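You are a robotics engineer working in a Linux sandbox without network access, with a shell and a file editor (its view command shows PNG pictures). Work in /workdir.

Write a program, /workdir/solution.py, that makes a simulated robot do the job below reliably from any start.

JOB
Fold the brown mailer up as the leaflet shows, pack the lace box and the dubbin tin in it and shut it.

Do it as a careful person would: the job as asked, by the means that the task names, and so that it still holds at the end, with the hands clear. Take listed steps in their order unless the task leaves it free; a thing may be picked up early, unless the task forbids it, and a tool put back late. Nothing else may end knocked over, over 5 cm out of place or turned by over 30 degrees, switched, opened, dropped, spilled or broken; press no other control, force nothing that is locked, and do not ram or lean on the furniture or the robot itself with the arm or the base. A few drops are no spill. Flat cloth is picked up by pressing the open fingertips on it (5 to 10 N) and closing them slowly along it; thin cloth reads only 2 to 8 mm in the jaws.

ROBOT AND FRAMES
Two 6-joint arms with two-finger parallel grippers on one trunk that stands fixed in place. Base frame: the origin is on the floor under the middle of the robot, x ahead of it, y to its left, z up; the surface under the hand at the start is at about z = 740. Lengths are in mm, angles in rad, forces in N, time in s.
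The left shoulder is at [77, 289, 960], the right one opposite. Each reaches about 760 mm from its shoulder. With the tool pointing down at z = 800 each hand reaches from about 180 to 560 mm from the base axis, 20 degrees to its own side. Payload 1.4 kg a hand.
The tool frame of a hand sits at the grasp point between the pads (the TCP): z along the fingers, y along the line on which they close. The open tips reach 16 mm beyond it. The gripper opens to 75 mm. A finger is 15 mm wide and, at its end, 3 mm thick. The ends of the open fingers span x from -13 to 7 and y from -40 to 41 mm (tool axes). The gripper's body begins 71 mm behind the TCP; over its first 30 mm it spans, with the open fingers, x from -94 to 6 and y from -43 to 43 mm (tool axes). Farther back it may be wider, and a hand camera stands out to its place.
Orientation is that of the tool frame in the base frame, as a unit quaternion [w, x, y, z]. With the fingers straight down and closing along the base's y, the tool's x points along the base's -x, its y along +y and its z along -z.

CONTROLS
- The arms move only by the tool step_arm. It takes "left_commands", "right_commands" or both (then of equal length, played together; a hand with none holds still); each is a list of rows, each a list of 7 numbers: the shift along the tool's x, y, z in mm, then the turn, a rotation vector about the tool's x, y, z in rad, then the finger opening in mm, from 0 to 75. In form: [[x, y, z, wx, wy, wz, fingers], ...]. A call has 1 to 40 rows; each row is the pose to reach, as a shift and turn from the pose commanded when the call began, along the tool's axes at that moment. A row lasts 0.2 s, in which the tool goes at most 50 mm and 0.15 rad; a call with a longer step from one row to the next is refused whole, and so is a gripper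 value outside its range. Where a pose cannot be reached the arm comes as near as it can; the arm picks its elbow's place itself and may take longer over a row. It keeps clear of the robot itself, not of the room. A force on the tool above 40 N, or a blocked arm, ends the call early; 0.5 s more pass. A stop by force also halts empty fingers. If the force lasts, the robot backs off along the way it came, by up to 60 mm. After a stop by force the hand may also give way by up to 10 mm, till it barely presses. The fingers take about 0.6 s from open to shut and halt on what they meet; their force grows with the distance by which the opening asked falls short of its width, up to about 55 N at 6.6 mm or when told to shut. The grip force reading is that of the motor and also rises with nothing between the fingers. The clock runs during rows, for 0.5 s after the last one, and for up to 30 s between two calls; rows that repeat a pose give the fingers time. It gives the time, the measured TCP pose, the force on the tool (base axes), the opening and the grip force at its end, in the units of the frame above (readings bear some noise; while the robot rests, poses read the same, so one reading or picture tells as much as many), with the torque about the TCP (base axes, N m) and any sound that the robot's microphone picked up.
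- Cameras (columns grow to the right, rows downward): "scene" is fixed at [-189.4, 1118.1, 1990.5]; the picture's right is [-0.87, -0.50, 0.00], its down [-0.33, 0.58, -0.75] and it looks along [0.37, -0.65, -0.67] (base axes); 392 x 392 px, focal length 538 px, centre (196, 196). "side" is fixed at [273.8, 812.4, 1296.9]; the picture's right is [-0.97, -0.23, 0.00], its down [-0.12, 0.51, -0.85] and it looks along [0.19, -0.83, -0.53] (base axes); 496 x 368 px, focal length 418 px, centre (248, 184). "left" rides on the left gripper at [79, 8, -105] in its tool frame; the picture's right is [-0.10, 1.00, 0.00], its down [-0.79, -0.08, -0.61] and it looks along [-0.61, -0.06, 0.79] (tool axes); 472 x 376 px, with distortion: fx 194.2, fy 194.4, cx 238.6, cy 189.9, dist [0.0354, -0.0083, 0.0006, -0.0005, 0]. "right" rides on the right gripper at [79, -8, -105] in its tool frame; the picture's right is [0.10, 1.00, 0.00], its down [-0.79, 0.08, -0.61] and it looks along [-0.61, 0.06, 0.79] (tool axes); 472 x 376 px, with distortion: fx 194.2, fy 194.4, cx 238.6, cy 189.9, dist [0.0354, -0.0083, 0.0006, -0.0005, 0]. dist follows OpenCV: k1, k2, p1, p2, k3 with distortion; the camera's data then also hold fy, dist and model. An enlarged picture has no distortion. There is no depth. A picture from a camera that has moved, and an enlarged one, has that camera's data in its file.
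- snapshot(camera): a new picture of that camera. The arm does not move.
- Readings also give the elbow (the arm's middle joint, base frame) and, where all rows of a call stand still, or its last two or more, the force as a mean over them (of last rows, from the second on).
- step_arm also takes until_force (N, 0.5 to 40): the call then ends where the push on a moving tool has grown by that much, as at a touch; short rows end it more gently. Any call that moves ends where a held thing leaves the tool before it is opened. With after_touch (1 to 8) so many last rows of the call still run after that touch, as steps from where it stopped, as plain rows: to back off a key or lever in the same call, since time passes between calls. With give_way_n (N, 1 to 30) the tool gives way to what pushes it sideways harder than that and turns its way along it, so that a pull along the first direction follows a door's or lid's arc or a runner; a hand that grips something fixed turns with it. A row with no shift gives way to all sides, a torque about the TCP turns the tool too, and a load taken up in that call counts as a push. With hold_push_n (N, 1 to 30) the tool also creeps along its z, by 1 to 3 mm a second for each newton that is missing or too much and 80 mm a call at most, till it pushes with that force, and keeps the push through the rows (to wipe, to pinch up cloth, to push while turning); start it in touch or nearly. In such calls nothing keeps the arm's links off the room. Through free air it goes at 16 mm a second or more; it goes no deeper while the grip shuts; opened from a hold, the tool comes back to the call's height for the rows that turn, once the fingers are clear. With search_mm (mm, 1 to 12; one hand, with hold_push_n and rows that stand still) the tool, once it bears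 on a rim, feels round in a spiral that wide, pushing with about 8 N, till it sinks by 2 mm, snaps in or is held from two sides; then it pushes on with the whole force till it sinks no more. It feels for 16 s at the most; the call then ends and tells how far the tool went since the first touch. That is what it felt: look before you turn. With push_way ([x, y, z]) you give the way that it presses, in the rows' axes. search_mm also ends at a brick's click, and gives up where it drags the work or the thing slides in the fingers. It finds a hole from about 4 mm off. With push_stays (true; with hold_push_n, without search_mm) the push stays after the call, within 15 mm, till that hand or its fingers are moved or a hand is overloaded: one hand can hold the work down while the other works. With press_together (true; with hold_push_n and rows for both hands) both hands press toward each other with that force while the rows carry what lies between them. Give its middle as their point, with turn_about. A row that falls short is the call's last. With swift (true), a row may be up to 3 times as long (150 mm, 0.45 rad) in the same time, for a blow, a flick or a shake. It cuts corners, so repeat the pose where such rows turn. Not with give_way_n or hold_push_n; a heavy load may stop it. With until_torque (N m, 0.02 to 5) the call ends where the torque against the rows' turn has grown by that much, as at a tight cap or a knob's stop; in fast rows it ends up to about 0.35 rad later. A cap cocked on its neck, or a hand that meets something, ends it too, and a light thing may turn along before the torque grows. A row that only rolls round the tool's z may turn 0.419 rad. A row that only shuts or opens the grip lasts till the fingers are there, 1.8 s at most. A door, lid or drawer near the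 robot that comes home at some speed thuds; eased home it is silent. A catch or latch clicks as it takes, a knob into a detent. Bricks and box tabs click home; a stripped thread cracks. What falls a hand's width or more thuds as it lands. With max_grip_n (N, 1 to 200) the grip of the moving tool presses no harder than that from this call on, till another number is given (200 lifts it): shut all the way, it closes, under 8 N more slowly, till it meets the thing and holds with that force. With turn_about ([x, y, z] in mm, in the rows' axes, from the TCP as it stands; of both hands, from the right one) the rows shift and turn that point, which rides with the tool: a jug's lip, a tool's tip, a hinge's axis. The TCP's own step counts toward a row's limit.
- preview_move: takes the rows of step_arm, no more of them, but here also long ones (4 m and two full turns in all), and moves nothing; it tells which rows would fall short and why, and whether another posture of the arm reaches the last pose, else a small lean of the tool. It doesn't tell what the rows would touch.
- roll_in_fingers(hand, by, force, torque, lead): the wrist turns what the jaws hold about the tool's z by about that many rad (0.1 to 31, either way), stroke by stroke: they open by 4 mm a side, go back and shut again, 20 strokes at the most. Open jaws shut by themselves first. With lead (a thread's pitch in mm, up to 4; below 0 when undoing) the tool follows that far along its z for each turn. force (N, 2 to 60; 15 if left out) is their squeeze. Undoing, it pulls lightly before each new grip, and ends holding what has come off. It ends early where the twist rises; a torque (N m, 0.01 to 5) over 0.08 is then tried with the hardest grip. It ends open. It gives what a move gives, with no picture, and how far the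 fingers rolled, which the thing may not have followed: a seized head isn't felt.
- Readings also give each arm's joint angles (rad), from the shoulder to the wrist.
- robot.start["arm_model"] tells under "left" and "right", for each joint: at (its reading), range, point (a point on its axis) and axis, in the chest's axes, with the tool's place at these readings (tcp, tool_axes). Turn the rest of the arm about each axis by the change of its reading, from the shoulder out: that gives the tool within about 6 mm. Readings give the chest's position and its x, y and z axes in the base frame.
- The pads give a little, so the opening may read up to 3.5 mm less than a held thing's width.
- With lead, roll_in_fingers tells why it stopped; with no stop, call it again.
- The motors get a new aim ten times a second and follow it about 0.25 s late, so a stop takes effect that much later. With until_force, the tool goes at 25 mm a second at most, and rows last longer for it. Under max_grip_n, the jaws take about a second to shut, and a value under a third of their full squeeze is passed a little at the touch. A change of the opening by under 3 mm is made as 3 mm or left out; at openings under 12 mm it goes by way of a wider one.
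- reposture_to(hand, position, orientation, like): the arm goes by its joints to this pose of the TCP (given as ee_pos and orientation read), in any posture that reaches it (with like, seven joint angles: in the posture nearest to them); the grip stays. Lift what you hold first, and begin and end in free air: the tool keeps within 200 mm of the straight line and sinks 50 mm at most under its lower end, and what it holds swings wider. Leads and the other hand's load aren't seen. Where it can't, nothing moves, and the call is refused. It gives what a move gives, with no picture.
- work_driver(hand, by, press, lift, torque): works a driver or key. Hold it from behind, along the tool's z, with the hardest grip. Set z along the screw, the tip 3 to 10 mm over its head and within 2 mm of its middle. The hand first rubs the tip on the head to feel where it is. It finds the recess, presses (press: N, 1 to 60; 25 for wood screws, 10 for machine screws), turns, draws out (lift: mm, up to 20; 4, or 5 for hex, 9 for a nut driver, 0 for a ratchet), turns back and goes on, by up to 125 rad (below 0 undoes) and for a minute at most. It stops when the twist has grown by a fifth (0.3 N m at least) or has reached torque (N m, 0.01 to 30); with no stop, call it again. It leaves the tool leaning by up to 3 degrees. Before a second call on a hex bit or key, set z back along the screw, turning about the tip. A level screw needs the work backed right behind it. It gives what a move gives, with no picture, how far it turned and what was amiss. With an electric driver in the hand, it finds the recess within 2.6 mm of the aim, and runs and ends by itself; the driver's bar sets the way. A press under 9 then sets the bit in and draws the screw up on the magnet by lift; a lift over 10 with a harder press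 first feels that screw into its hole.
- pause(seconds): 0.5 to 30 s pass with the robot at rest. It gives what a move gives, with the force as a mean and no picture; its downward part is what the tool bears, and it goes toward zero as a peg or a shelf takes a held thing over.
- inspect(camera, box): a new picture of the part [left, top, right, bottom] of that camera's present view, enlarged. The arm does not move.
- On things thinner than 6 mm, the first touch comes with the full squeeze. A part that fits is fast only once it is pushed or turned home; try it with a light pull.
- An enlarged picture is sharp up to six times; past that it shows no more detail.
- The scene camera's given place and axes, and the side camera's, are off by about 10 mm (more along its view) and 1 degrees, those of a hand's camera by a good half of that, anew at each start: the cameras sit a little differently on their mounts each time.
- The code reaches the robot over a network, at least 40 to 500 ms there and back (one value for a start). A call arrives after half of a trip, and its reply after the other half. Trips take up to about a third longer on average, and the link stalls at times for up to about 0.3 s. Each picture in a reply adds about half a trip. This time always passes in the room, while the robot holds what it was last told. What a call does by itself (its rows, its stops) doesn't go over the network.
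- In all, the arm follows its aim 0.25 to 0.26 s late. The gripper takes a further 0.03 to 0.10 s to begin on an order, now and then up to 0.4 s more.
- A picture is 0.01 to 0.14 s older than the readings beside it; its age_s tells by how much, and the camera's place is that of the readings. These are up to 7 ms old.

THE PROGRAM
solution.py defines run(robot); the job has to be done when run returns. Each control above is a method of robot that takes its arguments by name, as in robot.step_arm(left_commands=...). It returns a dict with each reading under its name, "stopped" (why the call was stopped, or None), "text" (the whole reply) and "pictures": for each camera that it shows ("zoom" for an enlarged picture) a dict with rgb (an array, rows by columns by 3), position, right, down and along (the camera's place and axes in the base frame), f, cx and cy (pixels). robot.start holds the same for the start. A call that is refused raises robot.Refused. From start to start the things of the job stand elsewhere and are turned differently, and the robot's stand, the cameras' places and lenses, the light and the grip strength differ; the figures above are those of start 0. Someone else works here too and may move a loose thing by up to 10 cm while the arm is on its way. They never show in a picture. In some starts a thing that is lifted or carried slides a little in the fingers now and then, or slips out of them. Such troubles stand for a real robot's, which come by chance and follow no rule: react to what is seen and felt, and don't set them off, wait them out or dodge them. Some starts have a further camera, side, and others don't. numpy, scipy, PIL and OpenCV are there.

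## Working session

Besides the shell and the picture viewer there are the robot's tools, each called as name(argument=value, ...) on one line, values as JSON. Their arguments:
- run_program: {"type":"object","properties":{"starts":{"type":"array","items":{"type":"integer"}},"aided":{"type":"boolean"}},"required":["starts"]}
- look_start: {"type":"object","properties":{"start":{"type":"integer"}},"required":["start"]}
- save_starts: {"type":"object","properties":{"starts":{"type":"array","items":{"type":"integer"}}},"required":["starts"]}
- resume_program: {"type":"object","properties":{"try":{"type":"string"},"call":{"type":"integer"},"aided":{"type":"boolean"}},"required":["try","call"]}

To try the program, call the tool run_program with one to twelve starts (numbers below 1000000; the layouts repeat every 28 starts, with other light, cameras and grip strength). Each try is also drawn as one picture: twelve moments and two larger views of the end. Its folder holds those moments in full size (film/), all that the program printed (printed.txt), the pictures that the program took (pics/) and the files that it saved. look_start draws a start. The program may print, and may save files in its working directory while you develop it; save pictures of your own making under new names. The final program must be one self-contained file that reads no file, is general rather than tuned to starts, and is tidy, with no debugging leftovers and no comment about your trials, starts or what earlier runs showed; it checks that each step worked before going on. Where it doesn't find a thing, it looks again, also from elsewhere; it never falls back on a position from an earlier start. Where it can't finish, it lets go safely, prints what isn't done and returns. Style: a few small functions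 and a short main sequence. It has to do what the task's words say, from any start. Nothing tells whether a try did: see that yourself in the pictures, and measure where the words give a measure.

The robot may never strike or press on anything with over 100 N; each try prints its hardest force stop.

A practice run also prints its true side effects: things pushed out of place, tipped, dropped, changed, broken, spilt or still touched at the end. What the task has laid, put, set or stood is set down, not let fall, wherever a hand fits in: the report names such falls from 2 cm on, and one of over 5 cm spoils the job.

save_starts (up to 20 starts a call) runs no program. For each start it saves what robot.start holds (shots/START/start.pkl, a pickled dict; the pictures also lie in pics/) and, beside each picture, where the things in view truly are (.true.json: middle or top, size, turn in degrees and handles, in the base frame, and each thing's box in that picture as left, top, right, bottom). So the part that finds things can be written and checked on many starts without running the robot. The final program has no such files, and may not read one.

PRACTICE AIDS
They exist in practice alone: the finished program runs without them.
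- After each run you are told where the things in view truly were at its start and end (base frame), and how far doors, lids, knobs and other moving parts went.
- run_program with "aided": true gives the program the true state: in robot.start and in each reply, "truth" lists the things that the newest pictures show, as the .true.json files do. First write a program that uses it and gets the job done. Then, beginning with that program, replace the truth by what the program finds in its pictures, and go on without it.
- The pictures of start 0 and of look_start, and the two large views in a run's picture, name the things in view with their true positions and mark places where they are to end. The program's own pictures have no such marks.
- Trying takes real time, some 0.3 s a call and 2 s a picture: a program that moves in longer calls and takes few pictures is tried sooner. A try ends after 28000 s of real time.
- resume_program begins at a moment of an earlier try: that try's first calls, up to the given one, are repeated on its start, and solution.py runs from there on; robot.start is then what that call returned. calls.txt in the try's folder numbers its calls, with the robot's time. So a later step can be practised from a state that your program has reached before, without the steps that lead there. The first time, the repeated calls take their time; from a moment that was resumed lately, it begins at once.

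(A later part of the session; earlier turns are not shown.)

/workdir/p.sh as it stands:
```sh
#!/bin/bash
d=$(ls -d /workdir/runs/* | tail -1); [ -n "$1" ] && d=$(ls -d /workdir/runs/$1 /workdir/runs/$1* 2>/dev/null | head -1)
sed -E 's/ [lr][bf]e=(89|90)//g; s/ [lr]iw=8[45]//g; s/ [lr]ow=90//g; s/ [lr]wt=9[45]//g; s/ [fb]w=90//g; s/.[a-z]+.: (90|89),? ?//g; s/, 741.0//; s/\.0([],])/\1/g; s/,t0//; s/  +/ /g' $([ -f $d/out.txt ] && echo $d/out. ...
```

```bash
cd /workdir; cat src/b_arm.py src/f_bench.py
```

```text
# ---------------------------------------------------------------- arms

SIDE = {'left': 1, 'right': -1}
OTHER = {'left': 'right', 'right': 'left'}
Q_LOW = np.array([-2.58, -1.535, .035, -1.535, .035, -2.059])
Q_HIGH = np.array([3.02, 2.059, 3.054, 1.535, 3.106, 2.059])
MASSES = [(1, (0, 0, 132), 1.47), (2, (-54, 0, 121), .98), (3, (-54, 0, 58), .47), (4, (0, 0, 5), .4), (5, (0, 0, 60), .75)]
SOFTNESS = np.array([.0038, .004, .0035, .056, .05, .05])
FLEX = np.radians([.05, .05, .05, .4, .4, .4])
DOWN = np.diag([-1., 1, -1])
TIP = pose((0, 0, 16))
HULL = np.array([(x, s * y, z) for x, y, z in ((6, 62, -68), (-70, 62, -68), (-94, 43, -95), (125, 25, -135)) for s in (-1, 1)])


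def joint_axes(s):
    return np.array([(0, 0, -s), (0, 1, 0), (0, 1, 0), (0, 1, 0), (-s, 0, 0), (0, 0, -s)], float)


def links(s, q):
    """The frames of the six links and of the TCP; s is 1 for the left arm and -1 for the right."""
    places = [(60, 300 * s, 960), (20, 0, 0), (0, 0, 264), (-60, 0, 245), (0, 0, 74), (0, 0, 0)]
    T, out = np.eye(4), []
    for p, axis, angle in zip(places, joint_axes(s), q - [0, 0, 0, 0, np.pi / 2, 0]):
        T = T @ pose(p, rot(axis * angle))
        out.append(T)
    return out + [T @ pose((44, 0, 166.6))]


def solve_joints(s, T):
    """The joint angles for a TCP pose, and their margin in rad (negative where it is out of reach)."""
    R = T[:3, :3]
    w = T[:3, 3] - R @ [44, 0, 166.6] - [60, 300 * s, 960]
    azimuth = np.arctan2(w[1], w[0])
    Z = rot([0, 0, -azimuth])
    w, z = Z @ w, Z @ R[:, 2]
    pitch, yaw = np.arctan2(z[0], z[2]) % (2 * np.pi), np.arcsin(np.clip(z[1], -1, 1))
    r, u, fore = w[0] - 74 * np.sin(pitch) - 20, w[2] - 74 * np.cos(pitch), np.hypot(60, 245)
    c = (r * r + u * u - 264 ** 2 - fore ** 2) / (2 * 264 * fore)
    bend = np.arccos(np.clip(c, -1, 1))
    shoulder = np.arctan2(r, u) - np.arctan2(fore * np.sin(bend), 264 + fore * np.cos(bend))
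    elbow = bend + np.arctan2(60, 245)
    M = (rot([0, pitch, 0]) @ rot([-yaw, 0, 0])).T @ Z @ R
    q = np.array([-s * azimuth, shoulder, elbow, pitch - shoulder - elbow, np.pi / 2 + s * yaw, -s * np.arctan2(M[1, 0], M[0, 0])])
    return q, min((q - Q_LOW).min(), (Q_HIGH - q).min(), bend - .3 if c < 1 else .7 - c)


def gravity_torque(s, q):
    L = links(s, q)
    weights = np.array([[*apply(L[k], p), 1] for k, p, _ in MASSES]) * np.array([[m] for *_, m in MASSES])
    beyond = np.cumsum(weights[::-1], 0)[::-1]
    torque = np.zeros(6)
    for j in range(1, 5):
        x, y, _ = beyond[j - 1, :3] - beyond[j - 1, 3] * L[j][:3, 3]
        torque[j] = L[j][:3, :3] @ joint_axes(s)[j] @ [-y, x, 0] * 9.81e-3
    return torque


class Arm:
    """One arm with its errors: joint zeros (6), camera mount (6), foot (3) and sag (2)."""
    SPREAD = np.array([2.] * 6 + [4, 6, 7, 1.5, 1.5, 2.] + [3, 6, 1.5] + [.02, .2])

    def __init__(self, name, start):
        self.name, self.s, self.errors = name, SIDE[name], np.zeros(17)
        self.given_mount = inv(self.read(start)) @ camera_pose(start['pictures'][name])
        self.command, self.gap, self.adrift = self.read(start), 75, False

    def read(self, reply):
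        w, x, y, z = reply[self.name + '_orientation']
        return pose(reply[self.name + '_ee_pos'], Rotation.from_quat([x, y, z, w]).as_matrix())

    def joints(self, reply):
        return np.delete(np.array(reply[self.name + '_joint angles'], float), 2)

    def bend(self, q, e):
        give = np.repeat([.05 + e[15], .5 + e[16]], 3)
        return np.radians(e[:6] + give * gravity_torque(self.s, q))

    def true(self, q, e=None):
        """Where the fingertips really are at these joint readings."""
        e = self.errors if e is None else e
        return pose(e[12:15]) @ links(self.s, q + self.bend(q, e))[-1] @ TIP

    def mount(self, e=None):
        """The camera in the fingertip frame."""
        return inv(TIP) @ self.given_mount @ twist((self.errors if e is None else e)[6:12])

    def solve(self, T):
        """The joint readings that put the fingertips at T, and their margin."""
        q, margin = solve_joints(self.s, pose(-self.errors[12:15]) @ T @ inv(TIP))
        q = q - self.bend(q, self.errors)
        return q, min(margin, (q - Q_LOW).min(), (Q_HIGH - q).min())

    def aim(self, T):
        """The command that puts the fingertips at T; at the edge of the arm's reach the hand is tipped a little."""
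        for tip in sorted(range(-12, 13), key=abs):
            q, margin = self.solve(pose(T[:3, 3], ry(tip) @ T[:3, :3]))
            if margin > 0:
                if tip: print('   tipped', tip, np.round(T[:3, 3]))  #dev
                return links(self.s, q)[-1]
        print('unreachable', np.round(T[:3, 3]), np.round(q * 10, 1))  #dev
        raise Failed(f'the {self.name} hand cannot reach its work')

    def ease(self, T):
        """The margin of the joints at T; negative also where the hand would meet the robot's platform."""
        q, margin = self.solve(T)
        P = apply(links(self.s, q)[-1] @ TIP, HULL)
        return -1 if ((P[:, 0] < 160) & (P[:, 2] < 880)).any() else margin

    def torques(self, q, force, point=(0, 0, 0)):
        L = links(self.s, q)
        tip = apply(L[-1] @ TIP, point)
        return np.array([L[j][:3, :3] @ axis @ np.cross(tip - L[j][:3, 3], force) for j, axis in enumerate(joint_axes(self.s))]) / 1000

    def pressing(self, T, force, point=(0, 0, 0)):
        """The pose to ask for so that the soft arm, with its fingertips at T, presses with this force at a point of them."""
        q = self.solve(T)[0]
        return self.true(q + SOFTNESS * self.torques(q, force, point))

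    def target(self):
        return self.true(solve_joints(self.s, self.command)[0])

    def swing(self, A, B):
        """A path from A to B that is straight in the joints."""
        a, b = self.solve(A)[0], self.solve(B)[0]
        return [self.true(a + (b - a) * t) for t in np.linspace(0, 1, int(abs(a - b).max() / .1) + 2)[1:-1]] + [B]


def spaced(A, path, step, turn):
    out = []
    for B in path:
        n = int(max(norm(B[:3, 3] - A[:3, 3]) / step, norm(rotvec(A[:3, :3].T @ B[:3, :3])) / turn) - 1e-6) + 1
        out += [between(A, B, (k + 1) / n) for k in range(n)]
        A = B
    return out


class Rig:
    """Both arms, moved by the true poses of their fingertips."""

    def __init__(self, robot):
        self.robot, self.reply, self.clicks = robot, robot.start, 0
        self.arms = {h: Arm(h, robot.start) for h in SIDE}
        self.gains = {camera: balance(picture) for camera, picture in robot.start['pictures'].items()}

    def at(self, h):
        arm, q = self.arms[h], self.arms[h].joints(self.reply)
        return arm.true(q + FLEX * arm.torques(q, self.force(h)))

    def gap(self, h):
        return self.reply[h + '_finger_gap']

    def force(self, h):
        return np.array(self.reply[h + '_contact_force'])

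    def move(self, paths, gaps=None, step=30, turn=.12, rest=0, **options):
        """Plays paths (hand: pose or list of poses) together; returns why the robot stopped, if it did."""
        rows = {}
        for h in {**paths, **(gaps or {})}:
            arm, path = self.arms[h], paths.get(h)
            arm.gap = (gaps or {}).get(h, arm.gap)
            path = [] if path is None else spaced(arm.target(), path if isinstance(path, list) else [path], step, turn)
            rows[h] = spaced(arm.command, map(arm.aim, path), 49.5, .149) or [arm.command]
        n = max(map(len, rows.values())) + rest
        return self.follow({h: (r + r[-1:] * n)[:n] for h, r in rows.items()}, options)

    def follow(self, rows, options, again=2):
        """A stop slackens a hand that is holding still; it presses anew, and the rows go on if the stop was its own."""
        idle = {h: arm.command for h, arm in self.arms.items() if h not in rows}
        stop, rest = self.play({h: r[:40] for h, r in rows.items()}, options), {h: r[40:] for h, r in rows.items()}
        if self.reply['stopped'] and idle:
            self.play({h: [between(self.arms[h].command, T, t) for t in (.3, .6, .8, .95)] for h, T in idle.items()}, {})
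            cause = re.search(r'row (\d+) \((left|right)', stop)
            if again and cause and cause[2] in idle:
                rest = {h: spaced(self.arms[h].command, r[min(int(cause[1]), len(r)) - 1:], 45, .14) for h, r in rows.items()}
                return self.follow(rest, options, again - 1)
        return stop or (self.follow(rest, options, again) if any(rest.values()) else None)

    def play(self, rows, options):
        commands = {}
        for h, path in rows.items():
            steps = [inv(self.arms[h].command) @ T for T in path]
            commands[h + '_commands'] = [np.r_[T[:3, 3], rotvec(T[:3, :3]), self.arms[h].gap].tolist() for T in steps]
        self.reply = self.robot.step_arm(**commands, **options)
        self.clicks += str(self.reply.get('heard')).count('click')
        short = {key.split()[0]: text for key, text in self.reply.items() if 'out of reach' in key}
        last = min([int(re.search(r'\d+', text)[0]) for text in short.values()], default=0)
        for h, arm in self.arms.items():
            if self.reply['stopped']:
                arm.command, arm.adrift = arm.read(self.reply), False
            elif h in short:
                arm.command, arm.adrift = arm.aim(arm.pressing(self.at(h), -self.force(h))), True
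            elif h in rows:
                arm.command = rows[h][last - 1]
        return self.reply['stopped'] or short

    def resettle(self, h):
        """After a row that fell short, the commanded pose is known only roughly; this sets it anew."""
        arm = self.arms[h]
        x, y, z, w = Rotation.from_matrix(arm.command[:3, :3]).as_quat()
        with suppress(self.robot.Refused):
            self.reply, arm.adrift = self.robot.reposture_to(hand=h, position=arm.command[:3, 3].tolist(), orientation=[w, x, y, z]), False

    def look(self, camera):
        """A new picture; that of a hand's camera carries the arm's joint readings."""
        picture = dict(self.robot.snapshot(camera=camera)['pictures'][camera])
        picture['rgb'] = (picture['rgb'] * self.gains[camera]).astype(np.float32)
        if camera in SIDE:
            picture.update(hand=camera, joints=self.arms[camera].joints(self.reply))
        return picture

    def eye(self, picture, e=None):
        """Where the camera of this picture really was."""
        if 'hand' not in picture:
            return camera_pose(picture)
        arm = self.arms[picture['hand']]
        return arm.true(picture['joints'], e) @ arm.mount(e)


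# ---------------------------------------------------------------- working on the mailer

class Bench(Rig):
    """The arms and the mailer. Places are measured from the middle of the mailer's floor, along those of its axes
    that point most nearly to the moving hand's own side (x) and away from the robot (y)."""

    def __init__(self, robot):
        super().__init__(robot)
        self.M, self.angles, self.series, self.seen = on_table([400, 50, 0]), {}, [], []
        self.near = self.far = None

    @property
    def frame(self):
        return self.M @ pose(R=rz(-90 - 90 * round(heading(self.M) / 90)))

    @property
    def lid_hand(self):
        """The hand on whose side the lid lies."""
        return 'left' if abs(heading(self.M)) < 90 else 'right'

    def spot(self, h, p, tilt, force=(0, 0, 0), pad=0.):
        """The pose that puts the fingertips, or the pad this far outward of their middle, at p, pressing with this force."""
        point = np.array([0, pad * SIDE[h], 0])
        T = self.frame @ hand(h, p, *tilt) @ pose(-point)
        return self.arms[h].pressing(T, self.frame[:3, :3] @ (np.array(force) * [-SIDE[h], 1, 1]), point)

    def where(self, h, pad=0.):
        return apply(inv(self.frame) @ self.at(h), (0, pad * SIDE[h], 0)) * [-SIDE[h], 1, 1]

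    def push(self, h):
        """The force with which the hand pushes."""
        return self.force(h) @ self.frame[:3, :3] * [SIDE[h], -1, -1]

    def travel(self, poses, gaps=None):
        """Swings the hands through free air."""
        self.move({h: self.arms[h].swing(self.arms[h].target(), T) for h, T in poses.items()}, gaps, step=45, turn=.14)
        for h in poses:
            if self.arms[h].adrift:
                self.resettle(h)

    def rise(self, heights):
        self.move({h: above(self.at(h), up) for h, up in heights.items()}, step=20)

    def hold(self, h, p, tilt, newtons, height=50, brace=0):
        """Comes down on the card and pins it to the table."""
        p = np.array([*p, 0.][:3])
        self.travel({h: self.spot(h, p + [0, 0, height], tilt)}, {h: 0})
        self.move({h: self.spot(h, p + [0, 0, 12], tilt)}, step=20)
        for n in np.arange(0, newtons + 10, 3.):
            self.move({h: self.spot(h, p + [0, 0, 3], tilt, (-brace * n / newtons, 0, -n))}, step=4)
            if -self.push(h)[2] > newtons - 2:
                break
        if -self.push(h)[2] < newtons / 3:
            raise Failed('the mailer could not be pinned to the table')

    def lead(self, h, stages, near=3., most=12):
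        """Leads the hand through stages (pose, gap), making up for the lag of the soft arm, unless it meets a firm stop."""
        lag = np.zeros(3)
        for T, gap in stages:
            for _ in range(3):
                self.move({h: pose(lag) @ T}, {h: gap}, step=8, turn=.08)
                miss = (T - self.at(h))[:3, 3]
                if norm(self.push(h)) > most:
                    return False
                if norm(miss) < near:
                    break
                lag = np.clip(lag + .7 * miss, -14, 14)
            log(self, f'lead lag{lag}', h)  #dev
        return True

    def views(self, cameras):
        return [(c, self.eye(c)) for c in map(self.look, cameras)]

    def measure(self, hands, doubt=None, near=600):
        """Updates the mailer's place and the doubted crease angles from the hands' cameras; gives the views."""
        views = self.views(hands)
        self.M, self.angles = fit_mailer(views, self.M, self.angles, doubt or {}, near)
        return views

    def survey(self, doubt=None, out=200):
        """Takes both hands to the sides and measures the mailer from there, anew if it has shifted."""
        for _ in tries(4, 'the mailer is not to be seen in the shape that it should have by now'):
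            self.travel({h: self.spot(h, (out, -30, 130), (15,)) for h in SIDE})
            self.seen, before = self.views(SIDE), self.M
            self.M, self.angles = fit_mailer(self.seen, relocate(self.seen, self.M, self.angles), self.angles, doubt or {})
            log(self, f'  survey {self.M[:2, 3]} {heading(self.M):.1f} {[(k, round(self.angles[k])) for k in doubt or {}]} {likeness(self.seen, self.M, self.angles)[1]:.2f}')  #dev
            if norm((self.M - before)[:2, 3]) < 30 and likeness(self.seen, self.M, self.angles)[1] < .25:
                return

    def shows(self, name, *rivals):
        """Whether the last survey shows this panel at its supposed angle rather than at any of the rival ones."""
        scores = [likeness(self.seen, self.M, {**self.angles, name: a})[0] for a in (self.angles[name], *rivals)]
        print('   shows', name, np.array(scores[1:]) - scores[0])  #dev
        return scores[0] + 100 > max(scores)


def drag(bench, h, at, start, goal, newtons, height=45):
    """Slides a thing under one fingertip; at(place, height, force) gives the fingertip's poses."""
    line = np.linspace(start, goal, int(norm(goal - start) / 10) + 2)
    force = np.array([*(goal - start) / norm(goal - start) * .4, -1]) * newtons
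    bench.travel({h: at(start, height)}, {h: 0})
    bench.move({h: [at(start, up) for up in (20, 6)] + [at(start, 0, force * [0, 0, k]) for k in (.1, .5, 1)] + [at(p, 0, force) for p in line] +
                [at(goal, 0, force * k) for k in (1, .6, .2)] + [at(goal, up) for up in (15, height)]}, step=40)


def pin(bench, h, p, up=0., force=(0, 0, 0)):
    """The leaning fingertip over the place p of the table, turned so that the hand stays in reach."""
    swing = SIDE[h] * np.clip((p[0] - 380) * .3, -45, 30)
    return bench.arms[h].pressing(on_table([*p[:2], swing - 90]) @ hand(h, (0, 0, up), 40), np.array(force))


def slide(bench, shift):
    start = apply(bench.M, (0, 20, 0))[:2]
    h = 'left' if start[1] + shift[1] / 2 > 0 else 'right'
    bench.travel({h: pin(bench, h, start, 45), OTHER[h]: aside(OTHER[h])})
    drag(bench, h, partial(pin, bench, h), start, start + shift, 10)
    bench.M = pose((*shift, 0)) @ bench.M


def best_stroke(M, turn, near, far):
    """The hand and the arc along which it can turn the blank the farthest by pushing one of its edges."""
    best = (0, 0)
    for p, n in zip(*rim(OUTLINE, 8)):
        lever, start = np.sign(turn) * np.cross(n, p)[2], p + 12 * n
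        if lever > 90 and cv2.pointPolygonTest(OUTLINE.astype(np.float32), tuple(start[:2]), True) < -11:
            arc = np.array([rz(a) @ M[:3, :3] @ start for a in np.linspace(0, turn + np.sign(turn) * 750 / lever, int(abs(turn) / 3) + 4)])
            x, y, _ = (arc + M[:3, 3]).T
            for h, s in SIDE.items():
                fine = (x > max(190, near + 12)) & (x < min(563, far - 60)) & (np.hypot(x - 60, y - 300 * s) < 560)
                count = np.cumprod(fine & (s * arc[:, 1] > np.interp(abs(arc[:, 0]), (60, 130, 190), (100, 70, 30)))).sum()
                if (count, lever) > best[:2]:
                    best = count, lever, h, arc[:count] + M[:3, 3]
    return best[2:]


def swivel(bench, turn):
    """Turns the flat blank about one fingertip, which pins its middle, by pushing an edge with the other."""
    h, arc = best_stroke(bench.M, turn, bench.near, bench.far)
    o, middle = OTHER[h], bench.M[:3, 3]

    def at(p, up, force=(0, 0, 0)):
        T = on_table([*p[:2], -90]) @ hand(h, (0, 0, up), 8, np.interp(p[0], (190, 260, 400, 550), (-28, -10, 0, 30)), 35)
        return bench.arms[h].pressing(T, np.array(force))

    pull = np.gradient(arc, axis=0)
    pull = 3 * pull / norm(pull, axis=1)[:, None] - [0, 0, 3]
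    pushes = [at(arc[0], up) for up in (25, 10, 2, -3)] + [at(p, -3, f) for p, f in zip(arc[[0, *range(len(arc))]], [(0, 0, -3), *pull])]
    pins = [pin(bench, o, middle, up) for up in (20, 6)] + [pin(bench, o, middle, 0, (0, 0, -n)) for n in np.minimum(7, 1 + 3 * np.arange(len(pushes) - 2))]
    bench.travel({h: at(arc[0], 50), o: pin(bench, o, middle, 40)}, {h: 0, o: 0})
    bench.move({h: pushes + [at(arc[-1], up) for up in (-3, -3, 10, 50)], o: pins + [pins[-1]] + [pin(bench, o, middle, up) for up in (0, 15, 50)]}, step=45)


def lookout(bench, h, out=150):
    """A pose beside the mailer from which the hand's camera sees it."""
    x, y = np.clip(bench.M[:2, 3], [340, -60], [420, 120])
    return on_table([x, y, -90]) @ hand(h, (out, -30, 130), 15)


def find_blank(bench):
    """Finds the flat blank with the hands' cameras; failing that, from farther off and with the scene camera too."""
    for out, cameras in ((150, SIDE), (280, [*SIDE, 'scene'])):
        bench.travel({h: lookout(bench, h, out) for h in SIDE})
        views = bench.views(cameras)
        M, share = search_blank(views)
        print(f'   blank {share:.2f}', M[:2, 3], heading(M))  #dev
        if share > .45:
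            bench.M = fit_mailer(views[:2], M, {}, {})[0] if bench.series else M
            return
    raise Failed('the flat mailer is not to be seen')


VIEWS = [((110, -40, 130), 0, 0, 0), ((60, 10, 90), 35, 0, 0), ((30, -30, 90), 45, 0, 70), ((60, -20, 110), 10, 25, 100),
         ((40, -60, 100), 0, 35, 40), ((90, 0, 80), 20, -15, 20), ((110, 20, 90), 20, 0, -50), ((20, 0, 70), 25, -5, 40)]


def aside(h):
    return pose((320, SIDE[h] * 380, 920), DOWN)


def sight_blank(bench, h):
    """Views of the flat blank from several sides."""
    arm, views = bench.arms[h], []
    middle = on_table([*np.clip(bench.M[:2, 3], [370, -60], [430, 110]), -90])
    for T in (middle @ hand(h, *view) for view in VIEWS):
        if arm.solve(T)[1] > .08:
            bench.move({h: arm.swing(arm.target(), T)}, step=40, rest=2)
            c = bench.look(h)
            E = bench.eye(c)
            M = search_blank([(c, E)], heading(bench.M) + np.arange(-8, 9, 4))[0]
            fit = (M is not None and fit_outline(c, inv(E) @ M)) or fit_outline(c, inv(E) @ bench.M)
            views += [(c, *fit)] if fit else []
    bench.travel({h: aside(h)})
    return views


def take_bearings(bench):
    """Calibrates the arms and their cameras on the flat blank, and sees how much room the table has."""
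    for _ in tries(3, 'the cameras could not be calibrated on the flat mailer'):
        bench.travel({h: aside(h) for h in SIDE}, {h: 75 for h in SIDE})
        left, right = sight_blank(bench, 'left'), sight_blank(bench, 'right')
        if min(len(left), len(right)) >= 3:
            M, misses = calibrate(bench, bench.series + [left + right])
            print('   bearings', len(left), len(right), M[:2, 3], heading(M), misses)  #dev
            if np.mean(misses < 2.5) > .75:
                bench.series.append([view for view, miss in zip(left + right, misses) if miss < 2.5])
                bench.M = M if misses.max() < 2.5 else calibrate(bench, bench.series)[0]
                bench.near, bench.far = free_stretch([(c, bench.eye(c)) for views in bench.series for c, _, _ in views])
                return
        find_blank(bench)


def lay_out(bench):
    """Brings the flat blank between the hands with its lid to one side, keeping it off the leaflet."""
    s = SIDE[bench.lid_hand]
    for _ in tries(16, 'the flat mailer would not slide into place'):
        turn = wrap(90 - 90 * s - heading(bench.M))
        extent = max((OUTLINE @ rz(heading(bench.M) + a)[0, :2]).max() for a in np.linspace(0, turn, 20))
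        shift = [np.clip(bench.far - 18 - extent, 280 if abs(turn) > 20 else 332, 370), -40 * s] - bench.M[:2, 3]
        log(bench, f'lay {shift} {turn:.0f} far {bench.far} near {bench.near}')  #dev
        if norm(shift) > (14 if abs(turn) < 5 else 40) or shift[0] < -15:
            slide(bench, shift)
        elif abs(turn) >= 5:
            swivel(bench, turn)
        else:
            return
        find_blank(bench)


def polar(hinge, r, angle, under=0., y=0.):
    """The point of a flap that is r from its hinge (x, z) and so far under it, and the way in which the flap rises."""
    s, c = np.sin(np.radians(angle)), np.cos(np.radians(angle))
    return np.array([hinge[0] + r * c + under * s, y, hinge[1] + r * s - under * c]), np.array([-s, 0, c])


def prise(bench, h, hinge, edge, y, lean, push):
    """The pad of the outer finger pushes a flap's edge toward its hinge and carries it up, till it slips off."""
    def at(p, force=(0, 0, 0)):
        return bench.spot(h, p, (lean,), force, 37.5)

    def arc(angle):
        p, up = polar((hinge, low), edge - hinge, angle, y=y)
        return at(p, up * min(4, angle / 4) + np.array([-up[2], 0, up[0]]) * push * (1 - angle / 150))

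    bench.travel({h: at((edge + 9, y, 45))}, {h: 75})
    bench.move({h: [at((edge + 9, y, z)) for z in (20, 8, 3, -1, -3)]})
    for z in (-6, -8, -10, -12):
        bench.move({h: at((edge + 9, y, z))}, step=2, rest=1)
        if bench.push(h)[2] < -3:
            break
    low = bench.where(h, 37.5)[2]
    bench.move({h: [at((edge, y, low), (-4, 0, -3)), at((edge, y, low), (-push, 0, -3))]}, step=5)
    log(bench, f'  low {z} {low:.1f}', h, 37.5)  #dev
    for first in (0, 18, 36):
        bench.move({h: [arc(first + angle) for angle in (6, 12, 18)]}, step=3.5)
        p = bench.where(h, 37.5)
        print('   arc', first + 18, p, bench.push(h))  #dev
        if np.hypot(p[0] - hinge, p[2] - low) < edge - hinge - 12:
            break
    bench.move({h: [at(p + [2, 0, 0]), at((edge + 12, y, p[2] + 5)), at((edge + 20, y, 70))]}, step=15)


def raise_flap(bench, h, name, hinge, edge, y):
    """Creases a flap that lies flat, until the fingertips fit under it."""
    for k in tries(10, f'the {name} flap would not come off the table'):
        bench.travel({h: bench.spot(h, (edge - 25, -10, 85), (40, 20))}, {h: 0})
        bench.angles[name] = 8 * (k > 0)
        bench.measure((h,), {name: 11} if k else {}, 260)
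        if bench.angles[name] > (10.5 if k == 1 else 8):
            return
        prise(bench, h, hinge, edge, y, *((8, 24) if k % 2 == 0 else (30, 14)))
```

```bash
cd /workdir; ls runs | tail -5; ./p.sh | tail -50
```

```text
065_start9
066_start0
067_start17
068_start0
069_start0
 survey [370.8 18.7] -90.5 [('lid', -45), ('right outer', 45)] 0.02 #416 M[373, 8],-92 lbe=85 lfe=86 rbe=84 rfe=86 riw=65 row=47 rwt=39
nudge #428 [ 72.5 -58.6 45.9] F [ 0.3 1.2 -0.9] g0 M[373, 8],-92 bw=86 l=-40 lbe=85 lfe=86 rbe=84 rfe=86 riw=65 row=47 rwt=39
nudged #429 [171.4 -89. 109.7] F [-1.1 -0. -1.7] g0 M[373, 8],-92 bw=86 l=-40 lbe=85 lfe=86 rbe=84 rfe=86 riw=65 row=47 rwt=39
nudge #431 [122.3 105. 124.5] F [-0.4 -3.4 -0.5] g0 M[373, 7],-92 bw=92 l=-24 lbe=85 lfe=86 rbe=88 rfe=86 riw=65 rlw=5 rwt=39
nudged #432 [189.3 136.2 134.2] F [ 0.9 -0.3 -0.6] g0 M[373, 7],-92 l=-32 lbe=85 lfe=86 rbe=87 rfe=86 riw=65 rlw=1 row=47
bear #435 [86.4 -9.1 73.7] F [-1.4 1. -0.7] g36 M[373, 7],-92 bw=89 fw=89 lbe=85 lfe=86 riw=65 rlw=1 row=89 rwt=39
bear #436 [ 85.6 -10.3 60.5] F [-1.2 0.8 -3.2] g36 M[373, 7],-92 bw=89 fw=89 lbe=85 lfe=86 riw=72 rlw=1 row=88 rwt=48
bear #437 [85.7 -9.3 57.4] F [-3.9 -0.5 -9.3] g37 M[373, 7],-92 bw=89 fw=89 lbe=85 lfe=86 riw=72 rlw=1 row=87 rwt=69
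bear #438 [ 85. -10.4 56.5] F [ -4.1 0.8 -17.8] g38 M[373, 7],-92 bw=89 fw=89 lbe=85 lfe=86 riw=68 rlw=1 row=87 rwt=74
bear #439 [ 84.6 -11.4 56.2] F [ -7.6 2.6 -24.3] g39 M[373, 7],-92 bw=89 fw=89 lbe=85 lfe=86 riw=61 rlw=1 row=87 rwt=79
jaw 80 75 lag[-7.3 5.2 10.7] #443 [ 82. -12.2 72.1] F [-0.2 0.5 0.9] g40 M[373, 7],-92 bw=89 fw=89 lbe=85 lfe=86 rbe=88 rfe=88 riw=65 rlw=1 row=77 rwt=44
jaw 76 66 lag[-7.3 5.2 10.7] #444 [ 77.2 -11.7 65. ] F [-1.3 1.4 -1.3] g40 M[373, 7],-92 bw=89 fw=89 lbe=85 lfe=86 riw=65 rlw=1 row=81 rwt=44
jaw 73 58 lag[-7.3 5.2 10.7] #445 [ 73.2 -10.5 59.3] F [-1.1 0.9 -2.2] g40 M[373, 7],-92 bw=89 fw=89 lbe=85 lfe=86 riw=67 rlw=1 row=86 rwt=45
jaw 71 51 lag[-8.8 5.4 9.7] #447 [71.5 -8.5 51.6] F [-2.8 -0.4 -1.8] g35 M[373, 7],-92 bw=89 fw=89 lbe=85 lfe=86 riw=75 rlw=1 rwt=52
jaw 71 43 lag[-8.8 5.4 9.7] #448 [71.9 -8.9 43.6] F [-2.7 0.4 -0.4] g34 M[373, 7],-92 bw=89 fw=89 lbe=85 lfe=86 riw=80 rlw=1 rwt=56
jaw 73 34 lag[-9.6 4.3 5.4] #451 [72.6 -9.2 35.1] F [-2.7 -0. -1.7] g29 M[373, 7],-92 bw=89 fw=89 lbe=85 lfe=86 riw=88 rlw=1 rwt=61
jaw 72 26 lag[-4.4 1.7 0.5] #454 [69.2 -8.3 27. ] F [-0.1 -0.1 -1.3] g33 M[373, 7],-91 bw=89 fw=89 lbe=85 lfe=86 riw=89 rlw=1 row=87 rwt=61
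jaw 70 19 lag[ 2.1 -2.4 -0.9] #457 [66.9 -8. 19.3] F [ 0.7 -1.1 -0.1] g36 M[373, 7],-91 bw=89 fw=89 lbe=85 lfe=86 riw=92 rlw=1 row=88 rwt=61
pinched #458 [98.3 -7.8 17.8] F [-0.9 -1.7 6.7] g8 M[373, 7],-92 bw=89 fw=89 lbe=85 lfe=86 riw=113 rlw=1 rwt=67
grip 200 #459 [96.2 -7.7 18.9] F [ -0.4 0.3 -21.4] g8 M[373, 7],-92 bw=89 fw=89 lbe=85 lfe=86 riw=113 rlw=1 rwt=67
grip 26 #460 [96.9 -8.3 18.5] F [ -1. -0. -19.7] g9 M[373, 7],-92 bw=89 fw=89 lbe=85 lfe=86 riw=113 rlw=1 rwt=67
grip 19 #461 [97.2 -7.5 18.2] F [ 0.1 0.2 -18.9] g9 M[373, 7],-92 bw=89 fw=89 lbe=85 lfe=86 riw=111 rlw=1 rwt=69
grip 13 #462 [97. -8.7 16. ] F [ 0.1 -1. -14.5] g9 M[373, 7],-92 bw=89 fw=89 lbe=85 lfe=86 riw=110 rlw=1 rwt=70
press 0 #467 [75.1 0.3 62.7] F [-0.2 -0.2 -2.6] g0 M[373, 7],-92 bw=89 fw=89 l=-33 lbe=85 lfe=86 rbe=86 rfe=87 riw=74 rlw=1 row=50 rwt=46
press 10 #468 [73.9 0.5 63.1] F [ -0. 0.8 -10.8] g0 M[373, 7],-92 bw=89 fw=89 l=-33 lbe=85 lfe=86 rbe=86 rfe=87 riw=77 rlw=1 row=50 rwt=43
press 20 #469 [74.6 0.9 63. ] F [ 1.5 -0.4 -16.9] g0 M[373, 7],-92 bw=89 fw=89 l=-33 lbe=85 lfe=86 rbe=88 rfe=88 riw=82 rlw=1 row=51 rwt=38
press 25 #470 [74.4 -0.1 62.6] F [ 2.2 -2. -19.3] g0 M[373, 7],-92 bw=89 fw=89 l=-33 lbe=85 lfe=86 rlw=1 row=51 rwt=37
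press 29 #471 [74.3 0.1 62.4] F [ 2.3 -2.8 -24.2] g0 M[373, 7],-92 bw=89 fw=89 l=-33 lbe=85 lfe=86 rbe=91 rfe=91 rlw=1 row=52 rwt=36
press 33 #472 [74.9 -2.3 59. ] F [ 5.2 -1. -24.4] g0 M[373, 7],-92 bw=89 fw=89 l=-33 lbe=85 lfe=86 rbe=91 rfe=91 rlw=1 row=52 rwt=35
press 37 #473 [75.3 -1.7 58.6] F [ 2.6 -3.6 -26.6] g0 M[373, 7],-92 bw=89 fw=89 l=-33 lbe=85 lfe=86 rbe=91 rfe=91 riw=86 rlw=1 row=52 rwt=34
met True 0
 survey [370.1 17. ] -90.8 [('lid', -35)] 0.01 #479 M[373, 7],-92 lbe=85 lfe=86 rbe=86 rfe=86 riw=68 rlw=1 row=48 rwt=42
 shows right outer [-1531 1264 579]
end #479 M[373, 7],-92 lbe=85 lfe=86 rbe=86 rfe=86 riw=68 rlw=1 row=48 rwt=42
END lac[355, -463, 748],180 inM[470.3 -1.6 5. ] dub[392, 447, 749],167,t0 inM[-440.4 3.6 6. ]
```

```bash
cd /workdir; for s in 0 3 8 9 21 22 24 26 27 15 16 17; do echo "== $s"; ./p.sh 065_start$s | grep -E '^(pinched|grip|press|side [0-9])' | grep -E 'row|rwt|lwt|liw|riw|side' | sed -E 's/M\[[^]]*\],-?[0-9]+//; s/ [lr][bf]e=[0-9-]+//g; s/ [lr]lw=[0-9-]+//g; s/ l=[0-9-]+//; s/ [fb]w=[0-9]+//g' | cut -c1-110 | head -14; done 2>&1 | head -150
```

```text
== 0
pinched #392 [ 95.8 -10.6 17.9] F [-0.8 0.1 7.9] g8  riw=111 rwt=69
grip 200 #393 [93.9 -9.8 18.8] F [ -0.7 1.5 -20.9] g8  riw=111 rwt=69
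grip 26 #394 [94.3 -9.8 18.9] F [ -1.1 2.4 -23.1] g9  riw=111 rwt=69
grip 19 #395 [94.3 -8.6 17.9] F [ 0.3 0.1 -19.3] g9  riw=110 rwt=70
grip 13 #396 [94.7 -9.5 15.7] F [ 1.1 -1.1 -11.8] g9  riw=110 rwt=70
press 0 #401 [72.6 0.6 65.9] F [ 0.2 -0.4 -3.3] g0  riw=75 row=50 rwt=43
press 10 #402 [72.5 2.1 64.9] F [ 2.3 -2. -8.5] g0  riw=76 row=50 rwt=43
press 20 #403 [72.4 1.2 63.9] F [ 4.2 -2.4 -14.4] g0  riw=80 row=51 rwt=39
press 25 #404 [72.6 0.4 63.4] F [ 3.7 -2.4 -18.4] g0  riw=82 row=51 rwt=38
press 29 #405 [72.1 -0. 62.8] F [ 5.7 -2.7 -20. ] g0  riw=83 row=51 rwt=36
press 33 #406 [72.4 -0.6 61.7] F [ 4.5 -1. -23.2] g0  row=51 rwt=36
press 37 #407 [73.3 -1.1 60. ] F [ 6.3 -2. -23.1] g0  row=51 rwt=36
side 0 clicks #408 [150.3 -0.9 117.4] F [1.2 1.3 0.2] g0  riw=65 row=47 rwt=39
pinched #452 [85.3 -3.7 22.9] F [5.6 0.1 2.5] g2  riw=65 row=17 rwt=44
== 3
pinched #332 [ 96.3 -11.5 18.4] F [-0.8 1. 6.2] g8  riw=104 rwt=76
grip 200 #333 [ 95.7 -10.9 18.3] F [ -0.1 1.1 -21.8] g8  riw=104 rwt=76
grip 26 #334 [ 95.5 -10.2 18.1] F [ -0.4 0.4 -21.7] g9  riw=102 rwt=78
grip 19 #335 [94.8 -9.8 18. ] F [ 0.4 1. -22.5] g9  riw=99 rwt=82
press 0 #340 [76.5 1.3 61.6] F [-0.5 -0.9 -0.5] g0  riw=98 rwt=82
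press 10 #341 [79.5 -0.9 56.5] F [-0.4 -2.1 -6. ] g0  riw=98 rwt=82
press 20 #342 [79.3 -2.2 55.6] F [ 1.8 -0.8 -13.3] g0  riw=88 rwt=92
press 25 #343 [78.1 -3. 55.3] F [ 1.4 -0.4 -19.5] g0  riw=86
side 2 clicks #344 [150.4 0.3 116.4] F [-0.1 0.3 1.1] g0  riw=86
pinched #392 [ 96.9 -11.8 18.9] F [-1.1 1.5 3.6] g8  liw=108 lwt=72 riw=86
grip 200 #393 [ 96.5 -10.5 19.5] F [ -0.2 2.7 -26. ] g8  liw=108 lwt=73 riw=86
grip 26 #394 [ 95.5 -10.1 19.9] F [ -0.5 2.3 -25.6] g9  liw=104 lwt=76 riw=86
grip 19 #395 [95.3 -9. 19.4] F [ 0. 1.3 -23.9] g9  liw=98 lwt=82 riw=86
press 0 #400 [77.5 0.8 60.4] F [ 0.2 0.2 -0.7] g0  liw=97 lwt=82 riw=86
== 8
pinched #371 [ 96.3 -11.1 18.1] F [ 0.2 -0.2 9.1] g8  riw=109 rwt=72
grip 200 #372 [94.3 -9.2 19.4] F [ 1.6 0.1 -21.4] g8  riw=108 rwt=72
grip 26 #373 [94.3 -9.6 18.9] F [ 1.5 1.4 -20.1] g9  riw=107 rwt=73
grip 19 #374 [94.9 -9.2 18.1] F [ 1. 0.4 -19.2] g9  riw=100 rwt=80
press 0 #379 [77. 0.4 60.7] F [-0.2 -0.5 -0.7] g0  riw=99 rwt=80
press 10 #380 [79.6 -0.4 57.1] F [-0.5 -2.1 -7.3] g0  riw=99 rwt=80
press 20 #381 [79.1 -1.7 56.4] F [ 2.2 -1. -13.8] g0  riw=93 rwt=86
press 25 #382 [79.2 -1.9 55.3] F [ 2. -2.5 -17.9] g0  riw=86
side 2 clicks #383 [150.5 0.1 117.5] F [-0.5 -1.1 1.1] g0 
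pinched #437 [ 95.9 -12.2 17.5] F [0.6 1.7 8.5] g8  liw=110 lwt=70
grip 200 #438 [ 94.2 -11.3 18.2] F [ 0.1 2.1 -23.1] g8  liw=110 lwt=71
grip 26 #439 [ 94.6 -10.9 17.8] F [ 0.7 -0.6 -21.6] g9  liw=107 lwt=74
grip 19 #440 [ 93.8 -10.4 17.6] F [ 1.3 0.8 -20.8] g9  liw=100 lwt=80
press 0 #445 [76.2 -1.5 60.3] F [ 0.4 0.8 -1.1] g0  liw=99 lwt=81
== 9
pinched #339 [ 95.4 -10.6 20.6] F [-0.3 0.4 2.6] g8  riw=105 rwt=75
grip 200 #340 [ 95.2 -10.2 20.2] F [ -0.1 -0.4 -24.4] g8  riw=105 rwt=75
grip 26 #341 [ 95.8 -10.3 20. ] F [ 0.5 0.4 -24.9] g9  riw=104 rwt=77
grip 19 #342 [ 95.8 -11.3 19.3] F [ -1.1 1.9 -23.6] g9  riw=99 rwt=82
press 0 #347 [76.2 0.4 60.8] F [-0.9 0.9 -1. ] g0  riw=98 rwt=82
press 10 #348 [77.2 -1.3 56.7] F [ 0.3 -0.4 -7.5] g0  riw=98 rwt=82
press 20 #349 [77.8 -1.6 55.7] F [ 1.8 -0.9 -15. ] g0  riw=89 rwt=90
press 25 #350 [78. -3. 54.5] F [ 0.8 -2.1 -18.7] g0  riw=86
side 2 clicks #351 [150.7 0.7 118. ] F [-0.3 -0.4 0.5] g0 
pinched #397 [ 94.3 -10.1 19.6] F [-1.4 0.3 4.1] g8  liw=110 lwt=70
grip 200 #398 [94.2 -9.4 19.6] F [ -0.9 0.9 -26.2] g8  liw=110 lwt=70
grip 26 #399 [94.2 -9.3 18.9] F [ 0.2 2.4 -25.3] g9  liw=107 lwt=73
grip 19 #400 [95.3 -9.7 18.1] F [ -0.5 1.5 -22.9] g9  liw=99 lwt=81
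press 0 #405 [76.4 0.5 59.1] F [-0.4 -0.3 -0. ] g0  liw=98 lwt=81
== 21
pinched #334 [ 97.2 -12.5 17.6] F [-0.8 0.9 9. ] g8  riw=110 rwt=70
grip 200 #335 [ 97.2 -11. 17.7] F [ -1.8 1.5 -18.6] g8  riw=109 rwt=71
grip 26 #336 [ 95.9 -10.5 18. ] F [ -0.4 -1.4 -16.7] g9  riw=109 rwt=71
grip 19 #337 [ 97.2 -10.3 17.3] F [ -0.2 0.6 -16.4] g9  riw=107 rwt=73
grip 13 #338 [ 96.8 -10.2 16.7] F [ -1. -0.7 -15.6] g9  riw=100 rwt=80
press 0 #343 [77.2 -0.4 62. ] F [-0.3 0.2 -1. ] g0  riw=99 rwt=80
press 10 #344 [79.1 -0.7 56.4] F [ 0.6 -1.7 -7.7] g0  riw=99 rwt=80
press 20 #345 [79.5 -2.2 54.3] F [ 1.5 -0.7 -11.9] g0  riw=90 rwt=90
press 25 #346 [79.3 -2.6 54.2] F [ 0.6 0. -18.4] g0  riw=86
side 2 clicks #347 [150.4 0.3 119.9] F [ 0.2 -1.1 0.6] g0  riw=86
pinched #393 [ 95.3 -11.7 17.6] F [-0.5 0.8 8.8] g8  liw=111 lwt=69 riw=86
grip 200 #394 [ 94.7 -10.4 18.5] F [ -1.1 0.5 -22.2] g8  liw=110 lwt=70 riw=86
grip 26 #395 [95.1 -8.9 18.7] F [ -0.7 -0.2 -21.1] g9  liw=108 lwt=72 riw=86
grip 19 #396 [ 95. -10.2 17.3] F [ -0.3 0.8 -19. ] g9  liw=103 lwt=78 riw=86
== 22
pinched #401 [ 95.9 -11.6 18.9] F [ 0.4 -0. 8.6] g8  riw=110 rwt=70
grip 200 #402 [ 94.1 -10.4 18.2] F [ 1.4 -1.7 -17.9] g8  low=1 riw=109 rwt=71
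grip 26 #403 [ 94.4 -11.3 17.9] F [ 1.3 -0.5 -17.1] g9  low=1 riw=109 rwt=71
grip 19 #404 [ 95. -11.2 17.4] F [ 1.5 0.2 -16.4] g9  low=1 riw=107 rwt=73
grip 13 #405 [ 94.2 -10.5 17.3] F [ 1.7 -2.8 -13.2] g9  low=1 riw=104 rwt=76
press 0 #410 [75.8 -0.4 62.8] F [-0.3 1.2 -1.4] g0  low=1 riw=100 rwt=79
press 10 #411 [79.2 -2.8 55. ] F [-0.5 0.2 -5.3] g0  low=1 riw=99 rwt=80
press 20 #412 [77.9 -2.8 54.9] F [ 1.5 -1. -13.3] g0  low=1 riw=92 rwt=88
press 25 #413 [79.5 -1.9 54.3] F [ 2.7 -2.4 -18. ] g0  low=1 riw=86
side 2 clicks #414 [150.7 -0.3 117.9] F [ 0.1 -0.3 1.8] g0  low=1 riw=86
pinched #461 [94.1 -9.8 20. ] F [ 1.9 -1. 6.6] g8  liw=110 lwt=70 riw=86
grip 200 #462 [92.5 -8.7 21.4] F [ 2.2 2.5 -24. ] g8  liw=110 lwt=71 riw=86
grip 26 #463 [93.9 -9.6 20.4] F [ 0.1 1.9 -23.3] g9  liw=108 lwt=72 riw=86
grip 19 #464 [93.5 -8.9 19.8] F [ 0.7 0.3 -20.1] g9  liw=100 lwt=80 riw=86
== 24
pinched #338 [ 95.7 -10.8 16.9] F [-0. -0.3 9.1] g8  riw=106 rwt=74
grip 200 #339 [95.4 -7.9 17.9] F [ 0.5 -0.8 -20.9] g8  riw=106 rwt=74
grip 26 #340 [95.3 -9.5 17.7] F [ 0.5 0.6 -19.4] g9  riw=105 rwt=75
grip 19 #341 [95.4 -9.1 17.3] F [ -0.3 -0.2 -15.9] g9  riw=104 rwt=76
grip 13 #342 [95.9 -9.6 16.6] F [ -0.1 0.8 -17. ] g9  riw=100 rwt=80
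press 0 #347 [76.8 -0.1 59.9] F [ 0.6 -0.4 -0.5] g0  riw=99 rwt=80
press 10 #348 [77.9 0.7 57. ] F [-0. -1.1 -7.3] g0  riw=99 rwt=80
press 20 #349 [77.8 0.5 56.2] F [ 1.8 -0.7 -13.8] g0  riw=90 rwt=89
press 25 #350 [78.7 -0.8 54.9] F [ 2. -1.4 -17.8] g0  riw=86
side 2 clicks #351 [150.1 -0.9 116.5] F [0.6 0.2 0.6] g0 
pinched #398 [ 95.7 -11.2 18.7] F [-0.8 -0.1 7.6] g8  liw=110 lwt=70
grip 200 #399 [94.7 -9.4 19.7] F [ 0.8 -0.7 -22.3] g8  liw=110 lwt=70
grip 26 #400 [94.5 -9.5 19.7] F [ 1.2 1.8 -24.3] g9  liw=108 lwt=72
grip 19 #401 [ 95. -10.2 18.6] F [ 0.3 1.3 -18.5] g9  liw=103 lwt=77
== 26
pinched #317 [ 94.8 -11.9 20.6] F [-0.3 -0.1 0.4] g9  riw=106 rwt=74
grip 200 #318 [ 95. -10.6 19.8] F [ 1.8 0.7 -27.1] g9  riw=105 rwt=75
grip 26 #319 [ 96.5 -12. 19.4] F [ -0.2 2.5 -25.8] g9  riw=104 rwt=76
grip 19 #320 [ 95.5 -11.7 19.1] F [ 1. 1.9 -25.6] g9  riw=99 rwt=81
press 0 #325 [75.8 -0.4 59.7] F [ 0. -0.3 -0.3] g0  riw=98 rwt=81
press 10 #326 [78.3 -0.4 56.6] F [-0.6 -0.1 -7.7] g0  riw=98 rwt=81
press 20 #327 [77.5 -0.9 56. ] F [ 2.7 -1.6 -13.4] g0  riw=88 rwt=93
press 25 #328 [77.2 -2.7 55.2] F [ 2.4 -1.3 -18.5] g0  riw=86
side 2 clicks #329 [149.5 -1.6 116.7] F [ 0.5 -0.1 0.9] g0 
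pinched #375 [ 93.4 -10.6 20.7] F [ 0.6 -0.7 5.6] g9  liw=110 lwt=70
grip 200 #376 [94.9 -9.9 20.7] F [ 0.5 -0.1 -24.2] g8  liw=109 lwt=71
grip 26 #377 [94.5 -9.5 21.4] F [ 0. 1.7 -24.7] g9  liw=109 lwt=72
grip 19 #378 [94.8 -9. 21.2] F [ -0.3 1.1 -22.3] g9  liw=106 lwt=74
grip 13 #379 [94.4 -9.5 19.7] F [ -0.2 1.4 -20.3] g9  liw=99 lwt=81
== 27
pinched #338 [ 94.3 -11.5 17.3] F [ 0.9 -0.6 8.6] g8  riw=110 rwt=70
grip 200 #339 [ 94.2 -10.6 17.9] F [ 0.8 1. -20.5] g8  riw=109 rwt=71
grip 26 #340 [93.6 -9.5 18.1] F [ 1.1 -0.2 -21. ] g9  riw=108 rwt=72
grip 19 #341 [ 93.8 -10.2 17.5] F [ 2.3 -0.7 -19.5] g9  riw=105 rwt=76
grip 13 #342 [94.3 -9.8 16.1] F [ 1.7 -1.7 -15.3] g9  riw=100 rwt=81
press 0 #347 [76.1 0. 60.6] F [ 0.3 0.2 -0.9] g0  riw=99 rwt=80
press 10 #348 [77.9 -1.3 56.6] F [ 0.7 0.2 -7.6] g0  riw=99 rwt=80
press 20 #349 [77. -1.8 55.8] F [ 2.7 -3.1 -13.4] g0  riw=94 rwt=85
press 25 #350 [77.1 -2.8 54.9] F [ 2.6 -4.5 -15.8] g0  riw=90 rwt=90
side 2 clicks #351 [149. -0.7 118.2] F [0.3 0.3 0.3] g0  riw=89 rwt=90
pinched #397 [94.6 -9.9 17.1] F [ 0.4 -1.2 9.7] g8  liw=110 lwt=70 riw=89 rwt=90
grip 200 #398 [94.3 -9.8 17.3] F [ 0.5 -1. -15.7] g8  liw=110 lwt=70 riw=89 rwt=90
grip 26 #399 [94.5 -9.9 17.2] F [ 0.1 -1.1 -15.4] g9  liw=110 lwt=70 riw=89 rwt=90
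grip 19 #400 [ 93.5 -10.1 17.2] F [ 1. -1.5 -14.4] g9  liw=109 lwt=71 riw=89 rwt=90
== 15
pinched #342 [ 94.8 -10.3 21.6] F [ 0.5 -0.9 2.1] g8  riw=104 rwt=76
grip 200 #343 [96.6 -9.9 20.8] F [ -1.5 1.4 -26.9] g8  riw=103 rwt=77
grip 26 #344 [ 95.5 -10.1 20.6] F [ -1.1 2.4 -26.1] g9  riw=101 rwt=80
grip 19 #345 [ 95.7 -10.6 20.6] F [ -1. 2.5 -25.6] g9  riw=100 rwt=80
press 0 #350 [76.5 0.9 61.6] F [-0.5 0. -0.2] g0  riw=99 rwt=80
press 10 #351 [79.6 1. 56. ] F [ 0.7 -1. -5.5] g0  riw=99 rwt=80
press 20 #352 [79.6 0.7 55.3] F [ 1. -0.9 -13.6] g0  riw=89 rwt=91
press 25 #353 [78.2 -0.4 54.9] F [ 1.2 -1.6 -17.8] g0  riw=86
side 2 clicks #354 [152.5 0.8 117. ] F [0.3 0.3 1.2] g0 
pinched #400 [ 94.6 -11.1 20.1] F [0.5 0.8 2.4] g8  liw=110 lwt=71
grip 200 #401 [ 95.1 -11.4 19.9] F [ -1.4 2.2 -27. ] g8  liw=109 lwt=72
grip 26 #402 [ 94.6 -10.8 19.7] F [ -0. 0.8 -25.8] g9  liw=106 lwt=74
grip 19 #403 [ 95.6 -10.5 19.2] F [ -1. 0.8 -24.2] g9  liw=99 lwt=81
press 0 #408 [75.5 -0.6 60.1] F [-0.2 0.4 -1.6] g0  liw=98 lwt=81
```

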